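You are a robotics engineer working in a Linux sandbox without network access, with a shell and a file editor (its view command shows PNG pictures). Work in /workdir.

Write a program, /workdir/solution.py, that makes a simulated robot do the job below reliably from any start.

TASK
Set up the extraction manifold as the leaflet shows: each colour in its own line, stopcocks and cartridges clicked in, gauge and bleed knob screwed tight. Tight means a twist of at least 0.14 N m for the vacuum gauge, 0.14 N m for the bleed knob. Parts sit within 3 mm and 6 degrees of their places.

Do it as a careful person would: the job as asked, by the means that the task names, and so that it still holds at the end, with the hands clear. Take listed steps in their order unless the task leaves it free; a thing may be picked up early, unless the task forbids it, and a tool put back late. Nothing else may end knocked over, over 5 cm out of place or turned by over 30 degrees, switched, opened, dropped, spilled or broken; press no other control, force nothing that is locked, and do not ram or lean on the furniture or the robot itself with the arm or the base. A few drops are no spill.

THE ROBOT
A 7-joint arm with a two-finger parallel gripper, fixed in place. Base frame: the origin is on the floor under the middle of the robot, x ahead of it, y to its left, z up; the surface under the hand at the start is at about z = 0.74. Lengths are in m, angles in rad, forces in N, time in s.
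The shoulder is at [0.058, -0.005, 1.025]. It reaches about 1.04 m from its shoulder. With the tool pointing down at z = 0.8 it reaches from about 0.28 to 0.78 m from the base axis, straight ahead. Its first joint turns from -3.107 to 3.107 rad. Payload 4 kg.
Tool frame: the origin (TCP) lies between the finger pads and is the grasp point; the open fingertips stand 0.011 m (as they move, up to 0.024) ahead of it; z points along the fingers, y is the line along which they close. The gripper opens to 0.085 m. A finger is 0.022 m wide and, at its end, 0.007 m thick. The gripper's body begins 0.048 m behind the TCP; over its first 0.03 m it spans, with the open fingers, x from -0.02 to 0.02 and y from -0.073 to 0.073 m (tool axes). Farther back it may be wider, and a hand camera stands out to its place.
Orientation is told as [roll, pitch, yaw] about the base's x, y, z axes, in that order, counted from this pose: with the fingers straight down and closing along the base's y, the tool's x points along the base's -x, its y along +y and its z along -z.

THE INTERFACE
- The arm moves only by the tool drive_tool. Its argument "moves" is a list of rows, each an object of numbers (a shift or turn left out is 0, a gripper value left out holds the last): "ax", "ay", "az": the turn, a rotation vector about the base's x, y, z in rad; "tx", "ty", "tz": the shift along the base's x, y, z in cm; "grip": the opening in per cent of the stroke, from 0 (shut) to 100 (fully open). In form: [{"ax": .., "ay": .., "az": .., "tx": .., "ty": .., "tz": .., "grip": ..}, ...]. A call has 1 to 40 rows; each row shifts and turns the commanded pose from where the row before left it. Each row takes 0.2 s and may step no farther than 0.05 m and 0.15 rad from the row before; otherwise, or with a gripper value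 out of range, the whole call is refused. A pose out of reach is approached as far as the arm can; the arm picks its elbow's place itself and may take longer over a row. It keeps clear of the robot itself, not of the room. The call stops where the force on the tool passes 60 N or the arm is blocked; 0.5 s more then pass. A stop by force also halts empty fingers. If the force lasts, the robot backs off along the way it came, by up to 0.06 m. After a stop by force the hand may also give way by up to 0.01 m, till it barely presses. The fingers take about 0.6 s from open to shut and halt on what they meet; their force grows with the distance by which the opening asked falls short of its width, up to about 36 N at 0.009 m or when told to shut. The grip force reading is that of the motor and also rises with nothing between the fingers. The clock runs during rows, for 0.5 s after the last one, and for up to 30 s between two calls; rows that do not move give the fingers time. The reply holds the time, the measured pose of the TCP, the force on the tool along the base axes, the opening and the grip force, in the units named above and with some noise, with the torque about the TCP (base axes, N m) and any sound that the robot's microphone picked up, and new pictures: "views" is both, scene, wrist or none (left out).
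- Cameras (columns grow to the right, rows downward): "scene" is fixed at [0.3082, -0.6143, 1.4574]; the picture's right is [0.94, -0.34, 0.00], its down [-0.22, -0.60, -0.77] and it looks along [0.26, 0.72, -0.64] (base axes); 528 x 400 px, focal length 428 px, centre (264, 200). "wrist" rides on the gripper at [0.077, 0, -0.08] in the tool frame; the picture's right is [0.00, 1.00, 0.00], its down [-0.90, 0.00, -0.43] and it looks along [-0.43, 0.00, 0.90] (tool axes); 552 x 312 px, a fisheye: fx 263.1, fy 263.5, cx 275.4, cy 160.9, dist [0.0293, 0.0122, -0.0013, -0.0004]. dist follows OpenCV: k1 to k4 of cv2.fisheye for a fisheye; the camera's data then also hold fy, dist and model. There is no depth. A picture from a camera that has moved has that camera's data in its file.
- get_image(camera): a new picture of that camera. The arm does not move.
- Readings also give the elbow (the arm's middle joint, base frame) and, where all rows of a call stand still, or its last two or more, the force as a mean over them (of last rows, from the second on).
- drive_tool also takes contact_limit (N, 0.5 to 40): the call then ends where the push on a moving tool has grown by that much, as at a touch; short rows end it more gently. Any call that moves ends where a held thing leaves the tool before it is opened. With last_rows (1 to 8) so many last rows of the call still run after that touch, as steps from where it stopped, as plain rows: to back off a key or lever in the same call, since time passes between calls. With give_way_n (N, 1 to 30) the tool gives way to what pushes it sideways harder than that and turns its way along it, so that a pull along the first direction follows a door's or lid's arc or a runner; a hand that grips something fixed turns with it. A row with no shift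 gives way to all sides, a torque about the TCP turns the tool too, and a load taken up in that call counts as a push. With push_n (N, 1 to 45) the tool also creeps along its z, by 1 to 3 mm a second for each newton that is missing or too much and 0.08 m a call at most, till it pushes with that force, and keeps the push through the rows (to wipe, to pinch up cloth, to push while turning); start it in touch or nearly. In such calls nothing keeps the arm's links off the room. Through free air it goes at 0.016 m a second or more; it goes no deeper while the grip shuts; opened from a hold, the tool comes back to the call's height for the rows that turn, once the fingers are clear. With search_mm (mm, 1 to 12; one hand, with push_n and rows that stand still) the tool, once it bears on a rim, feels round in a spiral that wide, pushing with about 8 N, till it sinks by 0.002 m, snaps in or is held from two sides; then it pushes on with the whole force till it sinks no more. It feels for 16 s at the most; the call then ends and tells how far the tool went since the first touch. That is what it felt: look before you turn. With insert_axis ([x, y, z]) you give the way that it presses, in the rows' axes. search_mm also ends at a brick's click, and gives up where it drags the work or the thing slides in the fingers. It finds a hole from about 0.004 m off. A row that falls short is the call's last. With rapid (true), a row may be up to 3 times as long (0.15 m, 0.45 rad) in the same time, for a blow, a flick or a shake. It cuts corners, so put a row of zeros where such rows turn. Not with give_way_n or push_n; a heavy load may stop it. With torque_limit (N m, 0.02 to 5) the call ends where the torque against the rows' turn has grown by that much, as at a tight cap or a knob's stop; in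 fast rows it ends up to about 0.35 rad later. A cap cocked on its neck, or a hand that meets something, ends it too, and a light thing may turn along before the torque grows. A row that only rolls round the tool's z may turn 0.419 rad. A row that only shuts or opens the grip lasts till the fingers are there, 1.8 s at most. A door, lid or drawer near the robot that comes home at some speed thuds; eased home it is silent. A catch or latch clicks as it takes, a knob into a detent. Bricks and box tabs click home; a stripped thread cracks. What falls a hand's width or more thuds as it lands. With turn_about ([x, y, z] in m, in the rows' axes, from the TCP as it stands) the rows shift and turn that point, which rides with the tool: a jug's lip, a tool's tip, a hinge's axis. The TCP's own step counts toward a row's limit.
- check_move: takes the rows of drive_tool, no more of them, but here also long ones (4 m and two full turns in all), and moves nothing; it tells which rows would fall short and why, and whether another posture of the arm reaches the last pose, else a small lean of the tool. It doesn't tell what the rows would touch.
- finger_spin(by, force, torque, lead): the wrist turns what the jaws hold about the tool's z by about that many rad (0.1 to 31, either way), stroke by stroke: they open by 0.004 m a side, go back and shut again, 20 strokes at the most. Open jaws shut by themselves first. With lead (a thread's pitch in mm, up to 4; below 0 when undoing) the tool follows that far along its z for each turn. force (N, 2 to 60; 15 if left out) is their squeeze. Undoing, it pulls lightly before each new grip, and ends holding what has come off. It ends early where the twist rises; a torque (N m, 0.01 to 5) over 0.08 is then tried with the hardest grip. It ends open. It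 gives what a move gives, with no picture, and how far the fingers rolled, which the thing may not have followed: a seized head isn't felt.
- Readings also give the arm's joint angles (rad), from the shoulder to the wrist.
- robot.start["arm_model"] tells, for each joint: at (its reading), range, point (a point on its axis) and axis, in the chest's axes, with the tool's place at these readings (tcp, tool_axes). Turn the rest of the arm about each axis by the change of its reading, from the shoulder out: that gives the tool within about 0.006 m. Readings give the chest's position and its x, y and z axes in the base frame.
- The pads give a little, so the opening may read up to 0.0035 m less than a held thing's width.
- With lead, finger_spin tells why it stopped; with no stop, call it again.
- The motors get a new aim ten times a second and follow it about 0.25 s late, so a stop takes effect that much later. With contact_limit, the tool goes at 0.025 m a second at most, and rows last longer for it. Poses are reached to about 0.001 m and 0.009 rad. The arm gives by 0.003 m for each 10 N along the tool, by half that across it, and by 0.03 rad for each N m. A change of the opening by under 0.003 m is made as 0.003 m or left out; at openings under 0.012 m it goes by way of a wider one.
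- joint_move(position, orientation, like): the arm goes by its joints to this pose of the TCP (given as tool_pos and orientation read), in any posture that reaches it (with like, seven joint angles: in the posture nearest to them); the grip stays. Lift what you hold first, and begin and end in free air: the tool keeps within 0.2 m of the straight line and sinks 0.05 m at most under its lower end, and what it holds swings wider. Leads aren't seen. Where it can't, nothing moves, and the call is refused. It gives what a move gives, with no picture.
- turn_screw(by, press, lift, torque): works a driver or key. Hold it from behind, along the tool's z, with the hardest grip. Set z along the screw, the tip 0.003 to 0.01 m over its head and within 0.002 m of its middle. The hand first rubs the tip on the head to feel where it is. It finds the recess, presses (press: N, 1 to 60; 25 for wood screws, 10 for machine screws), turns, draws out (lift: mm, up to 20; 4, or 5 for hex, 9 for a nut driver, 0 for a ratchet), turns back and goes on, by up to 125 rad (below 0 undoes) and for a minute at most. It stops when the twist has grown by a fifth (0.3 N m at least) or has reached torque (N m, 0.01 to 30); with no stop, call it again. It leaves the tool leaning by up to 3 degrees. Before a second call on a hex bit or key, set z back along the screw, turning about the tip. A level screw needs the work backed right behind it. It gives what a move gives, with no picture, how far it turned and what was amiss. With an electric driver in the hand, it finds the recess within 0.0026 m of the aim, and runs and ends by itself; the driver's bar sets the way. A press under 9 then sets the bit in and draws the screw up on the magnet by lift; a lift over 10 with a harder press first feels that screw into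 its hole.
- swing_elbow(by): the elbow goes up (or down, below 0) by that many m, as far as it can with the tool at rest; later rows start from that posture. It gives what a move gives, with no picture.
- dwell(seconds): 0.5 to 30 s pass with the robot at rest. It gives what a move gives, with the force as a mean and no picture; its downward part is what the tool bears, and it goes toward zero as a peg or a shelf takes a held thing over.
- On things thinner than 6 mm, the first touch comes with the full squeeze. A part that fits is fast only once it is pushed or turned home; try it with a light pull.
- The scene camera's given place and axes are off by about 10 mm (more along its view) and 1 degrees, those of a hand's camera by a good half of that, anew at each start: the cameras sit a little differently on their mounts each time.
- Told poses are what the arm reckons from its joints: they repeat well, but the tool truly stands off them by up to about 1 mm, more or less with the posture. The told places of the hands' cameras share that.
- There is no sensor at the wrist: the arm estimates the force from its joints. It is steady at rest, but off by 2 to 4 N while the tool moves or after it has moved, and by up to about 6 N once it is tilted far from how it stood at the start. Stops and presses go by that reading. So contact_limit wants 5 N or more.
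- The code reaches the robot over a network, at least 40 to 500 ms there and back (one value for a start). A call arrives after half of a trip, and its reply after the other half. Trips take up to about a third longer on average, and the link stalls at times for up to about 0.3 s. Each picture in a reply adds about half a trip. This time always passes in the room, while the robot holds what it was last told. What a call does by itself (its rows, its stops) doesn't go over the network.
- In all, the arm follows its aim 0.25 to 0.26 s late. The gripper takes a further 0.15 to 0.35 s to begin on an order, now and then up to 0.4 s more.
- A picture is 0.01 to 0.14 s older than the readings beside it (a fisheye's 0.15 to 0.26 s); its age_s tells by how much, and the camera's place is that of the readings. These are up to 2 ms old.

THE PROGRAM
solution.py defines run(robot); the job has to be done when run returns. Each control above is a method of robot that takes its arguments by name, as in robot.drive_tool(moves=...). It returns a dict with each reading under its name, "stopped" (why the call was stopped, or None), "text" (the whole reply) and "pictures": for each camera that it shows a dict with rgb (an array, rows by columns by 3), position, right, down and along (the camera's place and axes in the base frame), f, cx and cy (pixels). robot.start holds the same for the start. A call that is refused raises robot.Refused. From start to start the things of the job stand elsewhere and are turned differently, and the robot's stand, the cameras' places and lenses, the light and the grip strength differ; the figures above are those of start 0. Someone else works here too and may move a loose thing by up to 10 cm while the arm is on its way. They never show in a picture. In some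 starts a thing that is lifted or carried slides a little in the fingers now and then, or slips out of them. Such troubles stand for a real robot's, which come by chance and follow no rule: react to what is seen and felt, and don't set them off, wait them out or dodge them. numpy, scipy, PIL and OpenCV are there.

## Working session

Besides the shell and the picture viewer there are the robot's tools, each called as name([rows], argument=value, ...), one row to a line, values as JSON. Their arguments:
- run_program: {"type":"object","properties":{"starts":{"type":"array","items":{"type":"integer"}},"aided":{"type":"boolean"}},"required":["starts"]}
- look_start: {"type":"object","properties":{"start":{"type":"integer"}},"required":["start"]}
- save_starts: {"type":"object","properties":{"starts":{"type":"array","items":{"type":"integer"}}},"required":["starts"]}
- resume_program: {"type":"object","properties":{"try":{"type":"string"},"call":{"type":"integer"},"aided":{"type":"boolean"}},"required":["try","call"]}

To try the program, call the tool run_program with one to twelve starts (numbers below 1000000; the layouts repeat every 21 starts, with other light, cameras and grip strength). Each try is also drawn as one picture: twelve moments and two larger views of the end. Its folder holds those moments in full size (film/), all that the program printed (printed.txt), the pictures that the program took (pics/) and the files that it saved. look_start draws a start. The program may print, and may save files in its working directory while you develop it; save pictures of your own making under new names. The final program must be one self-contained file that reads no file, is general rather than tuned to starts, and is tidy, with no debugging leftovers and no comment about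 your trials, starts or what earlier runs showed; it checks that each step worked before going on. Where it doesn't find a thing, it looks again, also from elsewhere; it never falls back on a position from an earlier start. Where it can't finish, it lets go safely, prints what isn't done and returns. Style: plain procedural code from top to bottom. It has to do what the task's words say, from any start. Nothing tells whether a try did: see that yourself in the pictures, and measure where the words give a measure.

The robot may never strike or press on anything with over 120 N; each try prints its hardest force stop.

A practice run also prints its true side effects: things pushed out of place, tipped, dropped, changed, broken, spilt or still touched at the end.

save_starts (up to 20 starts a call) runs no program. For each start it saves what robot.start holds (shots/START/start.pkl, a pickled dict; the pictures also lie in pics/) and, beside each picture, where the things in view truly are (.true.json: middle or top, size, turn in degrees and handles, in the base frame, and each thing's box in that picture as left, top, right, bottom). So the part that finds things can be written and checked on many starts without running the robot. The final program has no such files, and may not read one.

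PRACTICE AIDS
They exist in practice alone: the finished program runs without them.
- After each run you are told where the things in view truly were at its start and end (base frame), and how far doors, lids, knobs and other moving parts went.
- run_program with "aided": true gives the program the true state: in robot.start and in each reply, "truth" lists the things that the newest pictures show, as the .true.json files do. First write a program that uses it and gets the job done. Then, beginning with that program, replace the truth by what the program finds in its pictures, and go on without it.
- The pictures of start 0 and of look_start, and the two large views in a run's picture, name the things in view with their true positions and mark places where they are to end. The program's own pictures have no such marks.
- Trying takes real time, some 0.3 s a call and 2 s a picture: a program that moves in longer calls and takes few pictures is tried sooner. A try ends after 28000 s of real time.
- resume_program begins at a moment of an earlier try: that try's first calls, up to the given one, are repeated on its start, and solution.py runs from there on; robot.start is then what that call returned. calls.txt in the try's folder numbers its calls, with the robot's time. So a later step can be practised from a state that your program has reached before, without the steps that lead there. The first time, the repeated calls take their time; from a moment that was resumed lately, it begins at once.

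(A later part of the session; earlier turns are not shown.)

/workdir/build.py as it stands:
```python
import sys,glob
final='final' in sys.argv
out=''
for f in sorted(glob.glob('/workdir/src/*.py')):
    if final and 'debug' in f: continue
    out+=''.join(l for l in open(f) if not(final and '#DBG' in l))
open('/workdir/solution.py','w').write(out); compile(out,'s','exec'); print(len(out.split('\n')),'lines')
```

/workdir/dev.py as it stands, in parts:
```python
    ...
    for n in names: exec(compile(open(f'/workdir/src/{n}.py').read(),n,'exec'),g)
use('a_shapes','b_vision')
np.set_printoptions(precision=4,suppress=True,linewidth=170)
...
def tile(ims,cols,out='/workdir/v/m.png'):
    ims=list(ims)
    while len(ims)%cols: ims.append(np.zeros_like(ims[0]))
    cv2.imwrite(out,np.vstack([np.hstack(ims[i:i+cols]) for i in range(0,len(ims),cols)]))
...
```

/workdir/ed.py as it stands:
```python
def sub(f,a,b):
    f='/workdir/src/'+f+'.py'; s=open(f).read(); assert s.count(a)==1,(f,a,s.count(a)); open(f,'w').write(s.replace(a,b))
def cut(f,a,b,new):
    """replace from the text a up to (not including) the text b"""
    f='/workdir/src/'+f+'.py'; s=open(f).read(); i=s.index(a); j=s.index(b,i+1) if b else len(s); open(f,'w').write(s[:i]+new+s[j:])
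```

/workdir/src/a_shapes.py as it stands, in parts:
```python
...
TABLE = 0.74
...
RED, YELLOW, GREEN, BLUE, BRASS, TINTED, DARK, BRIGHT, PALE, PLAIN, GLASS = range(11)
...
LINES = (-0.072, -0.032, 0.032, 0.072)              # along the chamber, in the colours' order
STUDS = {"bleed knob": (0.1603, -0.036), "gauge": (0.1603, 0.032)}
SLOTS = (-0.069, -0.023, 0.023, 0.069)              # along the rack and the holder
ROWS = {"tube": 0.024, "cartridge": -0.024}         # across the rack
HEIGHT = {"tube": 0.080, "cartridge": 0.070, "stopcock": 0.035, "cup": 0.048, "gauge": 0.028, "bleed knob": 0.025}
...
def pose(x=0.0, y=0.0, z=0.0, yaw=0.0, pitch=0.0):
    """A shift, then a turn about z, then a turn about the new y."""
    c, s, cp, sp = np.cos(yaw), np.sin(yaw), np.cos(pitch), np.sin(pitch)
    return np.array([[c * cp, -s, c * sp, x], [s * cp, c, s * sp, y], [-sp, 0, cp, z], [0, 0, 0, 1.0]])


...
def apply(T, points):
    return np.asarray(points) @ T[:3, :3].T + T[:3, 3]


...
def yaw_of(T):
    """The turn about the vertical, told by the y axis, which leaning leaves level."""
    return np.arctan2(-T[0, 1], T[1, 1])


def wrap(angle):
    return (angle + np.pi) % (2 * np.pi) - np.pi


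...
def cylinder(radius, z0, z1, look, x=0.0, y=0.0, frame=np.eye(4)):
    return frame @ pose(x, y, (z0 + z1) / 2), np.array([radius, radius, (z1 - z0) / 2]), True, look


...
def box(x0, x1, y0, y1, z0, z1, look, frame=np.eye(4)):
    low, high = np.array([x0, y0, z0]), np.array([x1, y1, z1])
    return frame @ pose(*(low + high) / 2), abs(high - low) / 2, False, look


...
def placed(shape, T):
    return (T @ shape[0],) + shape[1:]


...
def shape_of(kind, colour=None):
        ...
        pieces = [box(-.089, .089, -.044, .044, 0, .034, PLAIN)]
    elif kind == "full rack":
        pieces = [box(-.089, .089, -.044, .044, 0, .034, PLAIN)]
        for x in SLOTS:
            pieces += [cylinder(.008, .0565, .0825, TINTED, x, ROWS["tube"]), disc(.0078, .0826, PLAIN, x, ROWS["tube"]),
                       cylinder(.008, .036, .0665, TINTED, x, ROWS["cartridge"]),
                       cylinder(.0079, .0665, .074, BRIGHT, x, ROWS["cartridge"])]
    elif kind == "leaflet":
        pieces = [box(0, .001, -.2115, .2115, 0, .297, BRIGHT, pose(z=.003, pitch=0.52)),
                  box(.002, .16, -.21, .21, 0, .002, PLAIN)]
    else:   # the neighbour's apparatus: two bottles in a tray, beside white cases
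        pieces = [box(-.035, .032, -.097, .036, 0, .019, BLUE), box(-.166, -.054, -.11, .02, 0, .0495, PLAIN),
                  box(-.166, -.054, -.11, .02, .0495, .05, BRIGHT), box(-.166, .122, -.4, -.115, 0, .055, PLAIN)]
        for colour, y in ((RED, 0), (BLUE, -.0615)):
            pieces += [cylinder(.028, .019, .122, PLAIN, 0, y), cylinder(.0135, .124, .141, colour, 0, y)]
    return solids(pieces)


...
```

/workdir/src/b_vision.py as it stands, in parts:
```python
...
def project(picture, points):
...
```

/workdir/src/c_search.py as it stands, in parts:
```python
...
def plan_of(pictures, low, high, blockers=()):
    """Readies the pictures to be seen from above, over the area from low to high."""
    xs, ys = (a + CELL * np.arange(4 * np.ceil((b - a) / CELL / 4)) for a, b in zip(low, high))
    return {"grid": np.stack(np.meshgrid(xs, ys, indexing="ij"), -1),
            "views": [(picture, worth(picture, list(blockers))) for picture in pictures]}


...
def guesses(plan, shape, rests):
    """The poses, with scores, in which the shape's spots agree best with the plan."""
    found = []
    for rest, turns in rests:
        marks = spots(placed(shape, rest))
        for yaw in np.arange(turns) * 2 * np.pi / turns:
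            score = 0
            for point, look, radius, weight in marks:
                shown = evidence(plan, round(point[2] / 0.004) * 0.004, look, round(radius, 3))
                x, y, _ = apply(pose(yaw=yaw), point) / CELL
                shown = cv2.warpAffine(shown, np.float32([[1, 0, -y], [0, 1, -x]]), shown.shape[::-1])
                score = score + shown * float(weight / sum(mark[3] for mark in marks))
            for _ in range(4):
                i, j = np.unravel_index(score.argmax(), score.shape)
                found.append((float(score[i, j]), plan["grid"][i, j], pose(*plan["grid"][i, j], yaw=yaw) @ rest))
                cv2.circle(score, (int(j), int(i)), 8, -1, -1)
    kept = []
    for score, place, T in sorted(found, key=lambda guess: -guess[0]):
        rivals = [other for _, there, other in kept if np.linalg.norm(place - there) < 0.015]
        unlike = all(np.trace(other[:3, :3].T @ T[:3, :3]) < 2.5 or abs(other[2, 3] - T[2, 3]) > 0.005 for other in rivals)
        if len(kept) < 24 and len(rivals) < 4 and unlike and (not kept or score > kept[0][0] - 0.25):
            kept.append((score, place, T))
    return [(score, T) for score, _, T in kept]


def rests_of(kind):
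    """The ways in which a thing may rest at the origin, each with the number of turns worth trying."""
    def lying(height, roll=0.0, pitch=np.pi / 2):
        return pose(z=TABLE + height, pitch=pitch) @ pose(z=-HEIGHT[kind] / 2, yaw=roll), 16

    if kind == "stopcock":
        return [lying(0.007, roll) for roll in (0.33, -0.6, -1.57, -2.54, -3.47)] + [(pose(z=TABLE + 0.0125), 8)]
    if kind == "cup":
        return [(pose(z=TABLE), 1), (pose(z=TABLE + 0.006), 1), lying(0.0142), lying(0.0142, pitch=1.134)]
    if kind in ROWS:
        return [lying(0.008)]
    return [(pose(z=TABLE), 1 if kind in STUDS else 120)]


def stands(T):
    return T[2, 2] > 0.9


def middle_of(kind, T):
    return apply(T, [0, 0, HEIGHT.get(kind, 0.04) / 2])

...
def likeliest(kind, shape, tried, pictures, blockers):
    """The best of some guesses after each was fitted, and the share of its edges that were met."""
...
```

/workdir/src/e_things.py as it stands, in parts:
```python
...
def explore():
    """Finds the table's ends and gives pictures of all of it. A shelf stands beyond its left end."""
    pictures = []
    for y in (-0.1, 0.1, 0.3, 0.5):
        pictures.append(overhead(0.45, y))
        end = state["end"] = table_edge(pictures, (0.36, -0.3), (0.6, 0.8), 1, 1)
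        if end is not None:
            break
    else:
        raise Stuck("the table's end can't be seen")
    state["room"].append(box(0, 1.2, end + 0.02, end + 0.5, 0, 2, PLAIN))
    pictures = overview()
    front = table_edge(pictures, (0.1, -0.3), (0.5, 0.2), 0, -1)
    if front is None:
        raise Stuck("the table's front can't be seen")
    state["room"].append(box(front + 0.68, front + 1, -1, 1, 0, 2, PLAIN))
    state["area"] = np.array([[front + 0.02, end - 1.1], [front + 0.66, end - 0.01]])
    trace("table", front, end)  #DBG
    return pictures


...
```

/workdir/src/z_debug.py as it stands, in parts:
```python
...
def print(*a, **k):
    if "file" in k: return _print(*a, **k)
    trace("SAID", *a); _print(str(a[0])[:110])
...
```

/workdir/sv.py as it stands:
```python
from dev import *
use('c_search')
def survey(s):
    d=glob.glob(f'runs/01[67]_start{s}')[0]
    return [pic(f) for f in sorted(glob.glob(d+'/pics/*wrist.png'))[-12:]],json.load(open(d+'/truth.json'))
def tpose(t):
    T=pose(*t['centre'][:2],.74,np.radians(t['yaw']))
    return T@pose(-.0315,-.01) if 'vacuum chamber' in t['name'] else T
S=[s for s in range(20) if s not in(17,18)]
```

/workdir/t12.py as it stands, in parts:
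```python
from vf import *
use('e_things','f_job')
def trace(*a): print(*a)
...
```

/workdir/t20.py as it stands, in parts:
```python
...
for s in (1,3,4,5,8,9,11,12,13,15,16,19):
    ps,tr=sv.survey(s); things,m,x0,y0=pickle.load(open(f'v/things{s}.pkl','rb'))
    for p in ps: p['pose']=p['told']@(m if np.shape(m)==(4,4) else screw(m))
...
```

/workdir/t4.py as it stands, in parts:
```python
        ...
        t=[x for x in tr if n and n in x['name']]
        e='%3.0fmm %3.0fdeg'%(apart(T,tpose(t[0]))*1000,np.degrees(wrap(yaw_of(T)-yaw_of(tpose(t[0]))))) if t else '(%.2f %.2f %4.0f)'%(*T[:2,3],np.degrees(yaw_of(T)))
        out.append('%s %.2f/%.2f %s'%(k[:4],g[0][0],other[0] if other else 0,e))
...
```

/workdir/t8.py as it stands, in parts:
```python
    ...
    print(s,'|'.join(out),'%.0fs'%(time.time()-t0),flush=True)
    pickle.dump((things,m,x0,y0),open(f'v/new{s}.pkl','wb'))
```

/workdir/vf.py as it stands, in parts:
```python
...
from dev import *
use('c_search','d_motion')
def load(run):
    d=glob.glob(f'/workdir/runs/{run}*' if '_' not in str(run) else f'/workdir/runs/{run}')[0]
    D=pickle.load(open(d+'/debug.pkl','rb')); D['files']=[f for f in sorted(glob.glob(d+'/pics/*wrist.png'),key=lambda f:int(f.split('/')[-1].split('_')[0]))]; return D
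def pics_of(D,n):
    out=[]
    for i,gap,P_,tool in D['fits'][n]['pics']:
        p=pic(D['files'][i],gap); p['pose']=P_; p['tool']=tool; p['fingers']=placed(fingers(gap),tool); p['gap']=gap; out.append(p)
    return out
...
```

```bash
cd /workdir && cat > t21.py <<'E'
from sv import *
for s,n in ((3,('leaflet',)),(6,('leaflet',)),(7,('leaflet',)),(11,('bleed knob',))):
    ps,tr=survey(s); things,m,x0,y0=pickle.load(open(f'v/new{s}.pkl','rb')); old=pickle.load(open(f'v/things{s}.pkl','rb'))[0]; low,high=(x0+.02,y0-1.1),(x0+.66,y0-.01)
    for p in ps: p['pose']=p['told']@m
    ks=list(things); B=[placed(shape_of(*k),things[k]) for k in ks[:ks.index(n)]]; sh=shape_of(*n); print(s,n,'old',old[n][:2,3])
    for score,T in guesses(plan_of(ps,low,high,B),sh,rests_of(n[0]))[:7]:
        T2,share=likeliest(n[0],sh,[(score,T)],ps,B)
        print('  %.2f %.2f'%(score,share),np.round((T[:2,3]-old[n][:2,3])*1000),round(np.degrees(wrap(yaw_of(T)-yaw_of(old[n])))), np.round((T2[:2,3]-old[n][:2,3])*1000) if T2 is not None else '')
E
python3 t21.py
```

```text
3 ('leaflet',) old [ 0.7672 -0.1175]
  0.55 0.16 [183.   7.] 180 [185.  14.]
  0.55 0.17 [  20. -123.] 180 [  19. -122.]
  0.52 0.12 [148.   7.] 180 [150.   6.]
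  0.52 0.10 [  13. -190.] 177 [  11. -208.]
  0.51 0.16 [163.  -3.] 174 [163.  -5.]
  0.51 0.10 [-125. -270.] 114 [-127. -269.]
  0.50 0.12 [ 20. 127.] 180 [ 18. 133.]
6 ('leaflet',) old [ 0.7269 -0.117 ]
  0.57 0.04 [-242. -300.] 70 [-244. -301.]
  0.55 0.05 [-147. -200.] 130 [-151. -199.]
  0.53 0.09 [-37.  10.] -2 [-36.   8.]
  0.52 0.08 [-269. -320.] 58 [-259. -323.]
  0.52 0.09 [-204. -133.] -74 [-207. -136.]
  0.51 0.09 [-37.  -5.] 130 [-34.  -5.]
  0.50 0.06 [-297. -295.] 49 [-297. -296.]
7 ('leaflet',) old [ 0.7235 -0.098 ]
  0.52 0.08 [-146. -222.] 128 [-145. -222.]
  0.52 0.22 [-43.   1.] -1 [-45.  -1.]
  0.51 0.03 [-106.  -14.] 140 [-109.  -21.]
  0.50 0.06 [ 127. -117.] -160 [ 127. -119.]
  0.50 0.07 [ -56. -267.] 122 [ -58. -270.]
  0.49 0.07 [-236.  -24.] 20 [-239.  -27.]
  0.49 0.06 [-241.  -82.] 11 [-238.  -84.]
11 ('bleed knob',) old [ 0.415  -0.0818]
  0.82 0.11 [-65. 609.] 0 [-61. 613.]
  0.82 0.09 [-100.  609.] 0 [-103.  614.]
  0.81 0.14 [-33. 609.] 0 [-37. 614.]
  0.81 0.18 [ 12. 609.] 0 [ 15. 613.]
```

```bash
cd /workdir && cat > e1.py <<'E'
from ed import *
cut('c_search','def rests_of','def stands','''def rests_of(kind):
    """The ways in which a thing may rest at the origin, each with the turns worth trying."""
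    def turns(count):
        return np.arange(count) * 2 * np.pi / count

    def lying(height, roll=0.0, pitch=np.pi / 2):
        return pose(z=TABLE + height, pitch=pitch) @ pose(z=-HEIGHT[kind] / 2, yaw=roll), turns(16)

    if kind == "stopcock":
        return [lying(0.007, roll) for roll in (0.33, -0.6, -1.57, -2.54, -3.47)] + [(pose(z=TABLE + 0.0125), turns(8))]
    if kind == "cup":
        return [(pose(z=TABLE), [0]), (pose(z=TABLE + 0.006), [0]), lying(0.0142), lying(0.0142, pitch=1.134)]
    if kind in ROWS:
        return [lying(0.008)]
    if kind in ("leaflet", "apparatus"):
        return [(pose(z=TABLE), np.linspace(-0.1, 0.1, 7))]
    return [(pose(z=TABLE), turns(1 if kind in STUDS else 120))]


''')
sub('c_search','for yaw in np.arange(turns) * 2 * np.pi / turns:','for yaw in turns:')
sub('c_search','for _ in range(4):\n                i, j','for _ in range(max(4, 16 // len(turns))):\n                i, j')
sub('e_things','[[front + 0.02, end - 1.1], [front + 0.66, end - 0.01]]','[[front + 0.025, end - 1.1], [front + 0.66, end - 0.02]]')
E
python3 e1.py; python3 t21.py; python3 build.py
```

```text
3 ('leaflet',) old [ 0.7672 -0.1175]
  0.43 0.07 [ 5. -3.] 2 [-2.  1.]
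  0.42 0.03 [-197. -190.] 0 [-197. -195.]
  0.41 0.06 [-265. -125.] 0 [-265. -129.]
  0.40 0.05 [-237. -120.] -6 [-237. -115.]
  0.40 0.07 [-267.  -88.] 0 [-266.  -80.]
  0.39 0.11 [-142. -195.] 5 [-142. -190.]
  0.39 0.08 [-355. -195.] 2 [-355. -177.]
6 ('leaflet',) old [ 0.7269 -0.117 ]
  0.53 0.09 [-37.   7.] -1 [-38.   8.]
  0.45 0.88 [ 1. -0.] 1 [0. 2.]
  0.45 0.07 [-42.  52.] 1 [-43.  50.]
  0.43 0.05 [ -44. -140.] 3 [ -41. -141.]
  0.42 0.07 [-324. -165.] -1 [-316. -164.]
  0.42 0.07 [-229.   -5.] 5 [-231.   -5.]
  0.40 0.03 [-362.  -80.] -1 [-365.  -79.]
7 ('leaflet',) old [ 0.7235 -0.098 ]
  0.52 0.22 [-43.   1.] -1 [-45.  -1.]
  0.46 0.07 [-43.  43.] 1 [-42.  48.]
  0.46 0.06 [-223.   -4.] 1 [-223.   -7.]
  0.44 0.07 [-316.  -39.] -3 [-317.  -46.]
  0.44 0.07 [-178.  211.] -1 [-177.  218.]
  0.43 0.07 [-218.  -69.] 3 [-215.  -68.]
  0.43 0.07 [-178.  308.] -1 [-178.  313.]
11 ('bleed knob',) old [ 0.415  -0.0818]
  0.82 0.11 [-65. 609.] 0 [-61. 613.]
  0.82 0.09 [-100.  609.] 0 [-103.  614.]
  0.81 0.14 [-33. 609.] 0 [-37. 614.]
  0.81 0.18 [ 12. 609.] 0 [ 15. 613.]
  0.80 0.16 [ 62. 609.] 0 [ 68. 614.]
  0.80 0.12 [-140.  609.] 0 [-141.  613.]
  0.80 0.20 [ 35. 609.] 0 [ 36. 613.]
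1442 lines
```

```bash
cd /workdir && cat > t22.py <<'E'
from vf import *
ims=[]
for r in ('023_start1','023_start2','023_start4','021'):
    D=load(r); n=[i for i,f in enumerate(D['fits']) if f['name']==('leaflet',)][-1]; f=D['fits'][n]; p=pics_of(D,n)[0]
    F=f['T']@pose(z=.003,pitch=.52)
    ys,zs=np.meshgrid(np.arange(.22,-.22,-.001),np.arange(.15,-.01,-.001))
    uv=project(p,apply(F,np.stack([0*ys,ys,zs],-1))).astype(np.float32)
    ims.append(cv2.remap(p['rgb'][:,:,::-1].copy(),uv,None,cv2.INTER_CUBIC))
    out=[]
    for c in range(4):
        L=cv2.GaussianBlur(cv2.remap(p['layers'][c],uv,None,1),(0,0),4)*(ys<0)*(ys>-.15)*(zs<.06)*(zs>.005); i=np.unravel_index(L.argmax(),L.shape); out.append((round(ys[i],3),round(zs[i],3)))
    print(r,f['share'],np.array(out).tolist())
tile([cv2.resize(i,None,fx=1.4,fy=1.4) for i in ims],2)
E
python3 t22.py
```

```text
023_start1 1.0 [[-0.039, 0.042], [-0.062, 0.042], [-0.1, 0.042], [-0.123, 0.042]]
023_start2 1.0 [[-0.038, 0.042], [-0.062, 0.042], [-0.099, 0.042], [-0.123, 0.042]]
023_start4 1.0 [[-0.038, 0.042], [-0.061, 0.042], [-0.098, 0.043], [-0.122, 0.042]]
021 0.99 [[-0.039, 0.043], [-0.061, 0.043], [-0.099, 0.043], [-0.123, 0.043]]
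```

View /workdir/v/m.png

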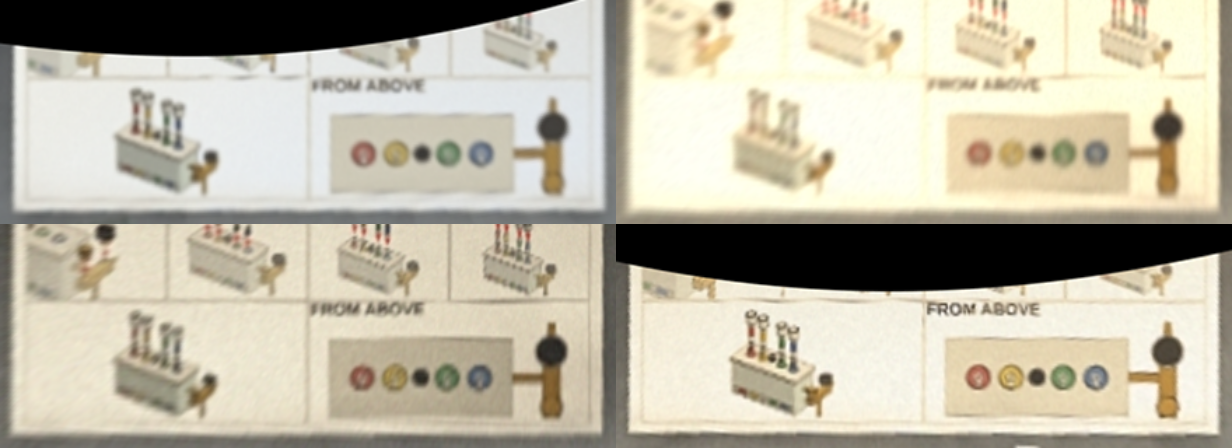

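```bash
cd /workdir && cat > e1.py <<'E'
from ed import *
cut('a_shapes','        pieces = [box(0, .001, -.2115','    else:   # the neigh','''        sheet = pose(z=.003, pitch=0.52)
        pieces = [box(0, .001, -.2115, .2115, 0, .297, BRIGHT, sheet), box(.002, .16, -.21, .21, 0, .002, PLAIN)]
        pieces += [cylinder(.0085, -.0002, 0, c, frame=sheet @ pose(0, -.081 - .586 * x, .0425) @ along_x) for c, x in lines]
''')
E
python3 e1.py; python3 t21.py | grep -A3 leaflet; python3 build.py
```

```text
3 ('leaflet',) old [ 0.7672 -0.1175]
  0.61 0.64 [ 0. -0.] 0 [-1.  1.]
6 ('leaflet',) old [ 0.7269 -0.117 ]
  0.61 0.80 [ 1. -0.] 1 [-0.  1.]
7 ('leaflet',) old [ 0.7235 -0.098 ]
  0.61 0.61 [-1. -2.] 1 [-0.  1.]
11 ('bleed knob',) old [ 0.415  -0.0818]
  0.82 0.11 [-65. 609.] 0 [-61. 613.]
1443 lines
```

run_program(starts=[1,2,4], aided=true)

```text
start 1: the program ran to its end; ended at 823 s after 271 calls; force stops 0; side effects: none; picture: runs/024_start1/film.png
truly, at the start (base frame, m): glass vacuum chamber middle [0.625, 0.134, 0.794], turned 93.0 degrees; tube carrier middle [0.423, 0.336, 0.783], turned 97.0 degrees; chamber lid middle [0.414, 0.141, 0.76], turned 16.0 degrees; collection tube middle [0.671, 0.412, 0.784], turned -79.0 degrees; sample cup middle [0.43, -0.087, 0.764], turned 36.0 degrees; collection tube middle [0.653, 0.502, 0.784], turned -79.0 degrees; sample cup middle [0.516, -0.172, 0.764], turned 167.0 degrees; collection tube middle [0.68, 0.367, 0.784], turned -79.0 degrees; sample cup middle [0.638, -0.277, 0.764], turned -160.0 degrees; collection tube middle [0.662, 0.457, 0.784], turned -79.0 degrees; sample cup middle [0.598, -0.373, 0.764], turned 24.0 degrees; stopcock middle [0.659, -0.029, 0.746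], turned 47.0 degrees; sorbent cartridge middle [0.633, 0.358, 0.779], turned -79.0 degrees; stopcock middle [0.534, -0.096, 0.746], turned 26.0 degrees; sorbent cartridge middle [0.624, 0.403, 0.779], turned -79.0 degrees; stopcock middle [0.439, -0.002, 0.746], turned -59.0 degrees
truly, at the end (base frame, m): glass vacuum chamber middle [0.61, 0.045, 0.8], turned 73.0 degrees; tube carrier middle [0.608, 0.012, 0.802], turned 73.0 degrees; chamber lid middle [0.603, 0.019, 0.869], turned 73.0 degrees; collection tube middle [0.586, -0.056, 0.809], turned -50.0 degrees; sample cup middle [0.43, -0.087, 0.764], turned 36.0 degrees; sample cup middle [0.516, -0.172, 0.764], turned 167.0 degrees; sample cup middle [0.638, -0.277, 0.764], turned -160.0 degrees; sample cup middle [0.598, -0.373, 0.764], turned 24.0 degrees; stopcock middle [0.652, -0.044, 0.748], turned -57.0 degrees; sorbent cartridge middle [0.633, 0.358, 0.779], turned -79.0 degrees; stopcock middle [0.519, -0.1, 0.746], turned -2.0 degrees; sorbent cartridge middle [0.624, 0.403, 0.779], turned -79.0 degrees; stopcock middle [0.439, -0.002, 0.746], turned -59.0 degrees; sorbent cartridge middle [0.606, 0.493, 0.779], turned -79.0 degrees; stopcock middle [0.523, 0.012, 0.746], turned -90.0 degrees; sorbent cartridge middle [0.615, 0.448, 0.779], turned -79.0 degrees
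Stopped at: bleed knob: it slipped out of the fingers. Not done: bleed knob, gauge, stopcock of the red line,

start 2: the program ran to its end; ended at 2620 s after 783 calls; force stops 0; side effects: none; picture: runs/024_start2/film.png
truly, at the start (base frame, m): glass vacuum chamber middle [0.637, 0.107, 0.794], turned -91.0 degrees; tube carrier middle [0.449, 0.374, 0.783], turned -165.0 degrees; chamber lid middle [0.437, 0.128, 0.76], turned -177.0 degrees; collection tube middle [0.677, 0.361, 0.784], turned -102.0 degrees; sample cup middle [0.432, -0.022, 0.764], turned 119.0 degrees; collection tube middle [0.696, 0.451, 0.784], turned -102.0 degrees; sample cup middle [0.485, -0.269, 0.764], turned -14.0 degrees; collection tube middle [0.668, 0.316, 0.784], turned -102.0 degrees; sample cup middle [0.711, -0.341, 0.764], turned -29.0 degrees; collection tube middle [0.687, 0.406, 0.784], turned -102.0 degrees; sample cup middle [0.541, -0.362, 0.764], turned -110.0 degrees; stopcock middle [0.597, -0.09, 0.746], turned -176.0 degrees; sorbent cartridge middle [0.621, 0.325, 0.779], turned -102.0 degrees; stopcock middle [0.5, -0.214, 0.746], turned 149.0 degrees; sorbent cartridge middle [0.63, 0.37, 0.779], turned -102.0 degrees; stopcock middle [0.713, -0.243, 0.746], turned -35.0 degrees
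truly, at the end (base frame, m): glass vacuum chamber middle [0.638, 0.107, 0.794], turned -90.0 degrees; tube carrier middle [0.629, 0.138, 0.794], turned -91.0 degrees; chamber lid middle [0.628, 0.138, 0.861], turned -90.0 degrees; sample cup middle [0.437, -0.084, 0.755], turned -175.0 degrees; sample cup middle [0.485, -0.269, 0.764], turned -14.0 degrees; sample cup middle [0.541, -0.362, 0.764], turned -110.0 degrees; stopcock middle [0.625, 0.209, 0.881], turned -90.0 degrees; sorbent cartridge middle [0.621, 0.325, 0.779], turned -102.0 degrees; stopcock middle [0.5, -0.214, 0.746], turned 149.0 degrees; sorbent cartridge middle [0.63, 0.37, 0.779], turned -102.0 degrees; stopcock middle [0.713, -0.243, 0.746], turned -35.0 degrees; sorbent cartridge middle [0.649, 0.46, 0.779], turned -102.0 degrees; stopcock middle [0.729, -0.214, 0.746], turned -134.0 degrees; sorbent cartridge middle [0.64, 0.415, 0.779], turned -102.0 degrees; vacuum gauge middle [0.66, -0.022, 0.836], turned -148.0 degrees; bleed knob middle [0.592, -0.022, 0.835], turned 22.0 degrees
Stopped at: stopcock of the red line: the stopcock of the red line can't be found. Not done: stopcock of the r

start 4: the program ran to its end; ended at 2522 s after 747 calls; force stops 0; side effects: none; picture: runs/024_start4/film.png
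truly, at the start (base frame, m): glass vacuum chamber middle [0.656, 0.146, 0.794], turned -82.0 degrees; tube carrier middle [0.422, 0.274, 0.783], turned -179.0 degrees; chamber lid middle [0.437, 0.12, 0.76], turned 157.0 degrees; collection tube middle [0.57, 0.419, 0.784], turned -88.0 degrees; sample cup middle [0.731, -0.202, 0.764], turned -35.0 degrees; collection tube middle [0.566, 0.511, 0.784], turned -88.0 degrees; sample cup middle [0.456, -0.039, 0.764], turned 49.0 degrees; collection tube middle [0.572, 0.373, 0.784], turned -88.0 degrees; sample cup middle [0.544, -0.065, 0.764], turned -40.0 degrees; collection tube middle [0.568, 0.465, 0.784], turned -88.0 degrees; sample cup middle [0.544, -0.166, 0.764], turned -130.0 degrees; stopcock middle [0.625, -0.281, 0.746], turned 29.0 degrees; sorbent cartridge middle [0.524, 0.371, 0.779], turned -88.0 degrees; stopcock middle [0.501, -0.109, 0.746], turned 26.0 degrees; sorbent cartridge middle [0.522, 0.417, 0.779], turned -88.0 degrees; stopcock middle [0.56, -0.316, 0.746], turned -143.0 degrees
truly, at the end (base frame, m): glass vacuum chamber middle [0.657, 0.146, 0.794], turned -81.0 degrees; tube carrier middle [0.642, 0.174, 0.794], turned -82.0 degrees; chamber lid middle [0.643, 0.174, 0.861], turned -82.0 degrees; sample cup middle [0.731, -0.202, 0.764], turned -35.0 degrees; sample cup middle [0.456, -0.039, 0.764], turned 49.0 degrees; sample cup middle [0.544, -0.065, 0.764], turned -40.0 degrees; collection tube middle [0.653, 0.102, 0.797], turned -36.0 degrees; sample cup middle [0.544, -0.166, 0.764], turned -130.0 degrees; stopcock middle [0.629, 0.245, 0.879], turned -81.0 degrees; sorbent cartridge middle [0.524, 0.371, 0.779], turned -88.0 degrees; stopcock middle [0.635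, 0.206, 0.881], turned -81.0 degrees; sorbent cartridge middle [0.522, 0.417, 0.779], turned -88.0 degrees; stopcock middle [0.56, -0.316, 0.746], turned -143.0 degrees; sorbent cartridge middle [0.518, 0.509, 0.779], turned -88.0 degrees; stopcock middle [0.673, -0.276, 0.746], turned -2.0 degrees; sorbent cartridge middle [0.52, 0.463, 0.779], turned -88.0 degrees
Stopped at: stopcock of the yellow line: the stopcock of the yellow line can't be found. Not done: stopcock of
```

```bash
cd /workdir; python3 lg.py 024; python3 lg.py 024_start1 195 280 | cut -c1-150 | head -60
```

```text
== 024_start1
28 seek #0 lid 0.28  at 0.421 0.138 0.740 17 T:7.3,-2.7,0.5 2.0deg
32 confirm #9 lid 0.35 d -0.1,3.1,0.0 r 0.0,0.0,-2.5 T:-0.7,7.1,0.5 0.3deg
70 hold #38 carrier 0.87 d -0.1,-0.4,-7.5 r -0.0,0.1,-2.6 T:0.7,-0.8,-1.7 -0.1deg
234 hold #98 bleed knob 0.34 d -0.1,0.1,-1.4 r 0.0,-0.3,-0.0
236 hold #100 bleed knob 0.13 d -0.4,0.6,-0.6 r 0.0,-0.5,0.0
248 recheck #103 chamber 0.09 d -0.1,0.7,0.0 r 0.0,0.0,-0.1 T:-1.2,-0.9,0.0 0.4deg
248 TROUBLE ('bleed knob',) the chamber isn't where it was
262 STOP stopped in row 4: the arm was blocked; the commanded pose is now the measured one [0.1, 2.6, -9.1]
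263 TROUBLE ('bleed knob',) the arm stopped short (None)
264 TROUBLE ('bleed knob',) the arm stopped short (None)
265 STOP stopped in row 1: the arm was blocked; the commanded pose is now the measured one [0.0, 2.0, -10.1]
265 TROUBLE ('bleed knob',) the arm stopped short (stopped in row 1: the arm was blocked; the commanded pose is now the measured one)
266 TROUBLE ('bleed knob',) the arm stopped short (None)
269 STOP the held thing left the tool; the commanded pose is now the measured one [-0.5, -0.4, 0.3]
... 2 more
271 SAID Stopped at: bleed knob: it slipped out of the fingers. Not done: bleed knob, gauge, stopcock of the red line, stopcock of the yellow line, stopcock of the green 
refused 0 [271 823s cpu42] END pics 76
== 024_start2
46 seek #23 gauge 0.33  at 0.504 -0.125 0.740 0
54 confirm #29 cup1 0.00 d 0.0,0.0,0.0 r 0.0,0.0,0.0 T:none
68 confirm #34 cup2 0.00 d 0.0,0.0,0.0 r 0.0,0.0,0.0 T:none
74 seek #35 cup2 0.15 d 180.7,58.7,14.2 r 66.6,71.0,-66.6 at 0.613 0.037 0.754 -86 lying T:none
78 confirm #36 cup2 0.12 d 5.6,-47.4,0.0 r -0.0,0.0,-165.1 T:none
106 confirm #39 cup2 0.34 d -0.8,-0.8,0.0 r -0.0,-0.0,-0.0 T:0.5,-1.0,1.2
110 confirm #41 cup3 0.00 d 0.0,0.0,0.0 r 0.0,0.0,0.0 T:none
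116 seek #42 cup3 0.25 d 132.9,159.2,4.0 r -8.7,64.5,13.6 at 0.565 0.138 0.744 15 lying T:none
121 confirm #43 cup3 0.13 d 35.6,5.3,0.5 r -1.8,-0.5,163.7 T:none
146 seek #44 cup3 0.32 d -23.7,-499.8,-4.0 r 8.7,-64.5,-13.6 at 0.542 -0.362 0.740 0 T:0.6,-0.3,0.0
342 hold #118 bleed knob 0.29 d -0.8,0.7,-1.0 r 0.0,0.2,0.0
344 seat bleed knob left -3.3 F [-0.2, -0.4, 2.3] touch
370 hold #126 gauge 0.51 d -1.2,1.2,-3.7 r -0.8,-0.8,-0.0
380 recheck #129 chamber 0.32 d 1.0,0.3,0.0 r 0.0,0.0,0.2 T:2.7,-0.8,0.0 -0.4deg
... 37 more
782 SAID Stopped at: stopcock of the red line: the stopcock of the red line can't be found. Not done: stopcock of the red line, stopcock of the yellow line, stopcock of t
refused 1 [782 2620s cpu586] END pics 304
== 024_start4
268 hold #108 gauge 0.29 d 0.1,-0.7,0.2 r -0.1,-0.1,0.0
280 grip ('stopcock', 0) (2, True) -2.756
348 grip ('stopcock', 1) (3, True) -2.721
400 confirm #147 stopcock1 0.22 d -0.2,0.1,-0.2 r 0.5,0.0,-0.2 T:-0.3,-0.2,-0.1 -0.6deg
400 TROUBLE ('stopcock', 1) it didn't stay in its port
406 confirm #148 stopcock1 0.19 d 0.2,-0.6,-0.3 r -1.6,-0.4,1.1 T:0.0,-0.3,-0.2 0.7deg
416 confirm #150 stopcock1 0.19 d 0.3,-0.6,-0.3 r -1.7,-0.9,-0.6 T:0.3,-0.2,-0.2 -1.2deg
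444 confirm #152 stopcock1 0.21 d 0.4,-0.5,-0.3 r -1.6,-0.7,-0.9 T:0.3,-0.2,-0.2 -1.4deg
448 confirm #154 stopcock1 0.17 d -0.2,-0.5,-0.4 r -1.3,-0.2,1.0 T:-0.3,-0.4,-0.3 0.5deg
452 confirm #156 stopcock1 0.21 d 0.3,-0.4,-0.4 r -1.6,-0.7,-0.1 T:0.1,-0.2,-0.3 -0.5deg
480 confirm #158 stopcock1 0.20 d 0.2,-0.6,-0.3 r -1.6,-0.8,-0.6 T:0.1,-0.3,-0.2 -1.1deg
484 confirm #160 stopcock1 0.19 d 0.0,-0.5,-0.4 r -1.5,-0.6,-1.4 T:-0.1,-0.2,-0.3 -1.8deg
484 TROUBLE ('stopcock', 1) the stopcock of the yellow line can't be found
490 confirm #161 stopcock1 0.19 d 0.4,-0.4,-0.2 r -1.3,-0.7,-1.0 T:0.3,-0.1,-0.1 -1.5deg
... 24 more
738 SAID Stopped at: stopcock of the yellow line: the stopcock of the yellow line can't be found. Not done: stopcock of the yellow line, stopcock of the green line, stopc
refused 9 [738 2522s cpu646] END pics 264
195 confirm #83 chamber 0.48 d -2.4,0.2,0.0 r 0.0,0.0,-0.9 T:-3.3,-0.9,0.0 -0.6deg
195 confirm #84 chamber 0.67 d 2.8,0.4,0.0 r 0.0,0.0,1.0 T:-1.1,-0.6,0.0 0.3deg
199 confirm #85 lid 0.86 d -0.0,0.1,0.0 r 0.0,0.0,-0.0 T:0.7,-0.3,0.5 0.3deg
199 confirm #86 lid 0.84 d -0.0,-0.1,0.0 r 0.0,0.0,0.0 T:0.7,-0.4,0.5 0.4deg
199 grip ('lid',) (13, False) 0.469
202 confirm #87 lid 0.83 d -0.1,-0.1,0.0 r 0.0,0.0,-0.0 T:0.6,-0.5,0.5 0.4deg
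202 confirm #88 lid 0.85 d 0.1,0.0,0.0 r 0.0,0.0,0.0 T:0.7,-0.4,0.5 0.4deg
206 grasp lid gap 0.0219 force 32.600 off [ 0.11 -0.15 -0.15]
210 hold #89 lid 0.78 d 0.4,-0.3,0.2 r 0.0,0.0,-0.1 T:0.4,-0.8,0.1 0.2deg
212 hold #90 lid 0.77 d 0.4,-0.3,0.1 r -0.0,-0.0,0.0 T:1.0,-0.0,0.2 0.2deg
214 seat lid left 0.0 F [0.3, -0.3, -1.3] touch
218 recheck #91 chamber 0.59 d -0.1,-0.5,0.0 r 0.0,0.0,-0.0 T:-1.2,-1.1,0.0 0.3deg
218 sits #92 lid 0.91 d 0.4,0.6,-0.0 r -0.0,-0.0,-0.1 T:1.0,-0.4,0.5 0.2deg
218 STEP bleed knob
222 confirm #93 bleed knob 0.51 d 0.3,-0.3,0.0 r 0.0,0.0,0.0
222 confirm #94 bleed knob 0.63 d -0.1,-0.2,0.0 r 0.0,0.0,0.0
222 grip ('bleed knob',) (10, False) 0.489
225 confirm #95 bleed knob 0.67 d 0.4,-0.3,0.0 r 0.0,0.0,0.0
225 confirm #96 bleed knob 0.66 d -0.3,0.2,0.0 r 0.0,0.0,0.0
229 grasp bleed knob gap 0.0267 force 32.400 off [-0.65  0.41  0.41]
234 recheck #97 chamber 0.54 d 0.1,-0.2,0.0 r 0.0,0.0,0.0 T:-1.1,-1.3,0.0 0.3deg
234 hold #98 bleed knob 0.34 d -0.1,0.1,-1.4 r 0.0,-0.3,-0.0
236 recheck #99 chamber 0.64 d -0.2,0.2,0.0 r 0.0,0.0,0.0 T:-1.3,-1.1,0.0 0.4deg
236 hold #100 bleed knob 0.13 d -0.4,0.6,-0.6 r 0.0,-0.5,0.0
238 seat bleed knob left -1.9 F [-1.0, -0.9, 0.5] touch
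239 spin [0.6616, 0.2641, 0.864] [-0.1, -0.1, -0.5] 0.041 12.008
240 spin [0.662, 0.2647, 0.863] [0.0, -0.4, 0.4] 0.041 12.008
241 spin [0.6618, 0.2649, 0.862] [-1.1, 0.3, 0.4] 0.040 12.008
242 spin [0.662, 0.2644, 0.862] [-0.5, 1.5, 0.4] 0.041 1.239 the twist at the wrist rose to the torque asked for
246 recheck #101 chamber 0.46 d 0.2,-0.5,0.0 r 0.0,0.0,0.1 T:-1.2,-1.6,0.0 0.5deg
246 sits #102 bleed knob 0.53 d -2.9,-0.6,0.8 r 0.0,-0.0,-0.0
248 recheck #103 chamber 0.09 d -0.1,0.7,0.0 r 0.0,0.0,-0.1 T:-1.2,-0.9,0.0 0.4deg
248 TROUBLE ('bleed knob',) the chamber isn't where it was
254 confirm #104 bleed knob 0.47 d 0.3,2.2,-0.2 r -0.0,0.7,0.0
254 confirm #105 bleed knob 0.40 d -1.2,-1.1,-2.0 r 1.1,1.6,0.0
254 grip ('bleed knob',) (14, False) 0.472
257 confirm #106 bleed knob 0.37 d -3.0,-3.1,-0.1 r -0.9,0.1,-0.0
257 confirm #107 bleed knob 0.41 d 2.1,2.9,-1.3 r 0.5,2.2,-0.0
261 grasp bleed knob gap 0.0267 force 32.800 off [ 0.47 -0.89  0.38]
262 STOP stopped in row 4: the arm was blocked; the commanded pose is now the measured one [0.1, 2.6, -9.1]
263 TROUBLE ('bleed knob',) the arm stopped short (None)
264 TROUBLE ('bleed knob',) the arm stopped short (None)
265 STOP stopped in row 1: the arm was blocked; the commanded pose is now the measured one [0.0, 2.0, -10.1]
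265 TROUBLE ('bleed knob',) the arm stopped short (stopped in row 1: the arm was blocked; the commanded pose is now the measured one)
266 TROUBLE ('bleed knob',) the arm stopped short (None)
269 STOP the held thing left the tool; the commanded pose is now the measured one [-0.5, -0.4, 0.3]
269 TROUBLE ('bleed knob',) it slipped out of the fingers
271 SAID Stopped at: bleed knob: it slipped out of the fingers. Not done: bleed knob, gauge, stopcock of the red line, stopcock of the yellow line, st
271 END pics 76
```

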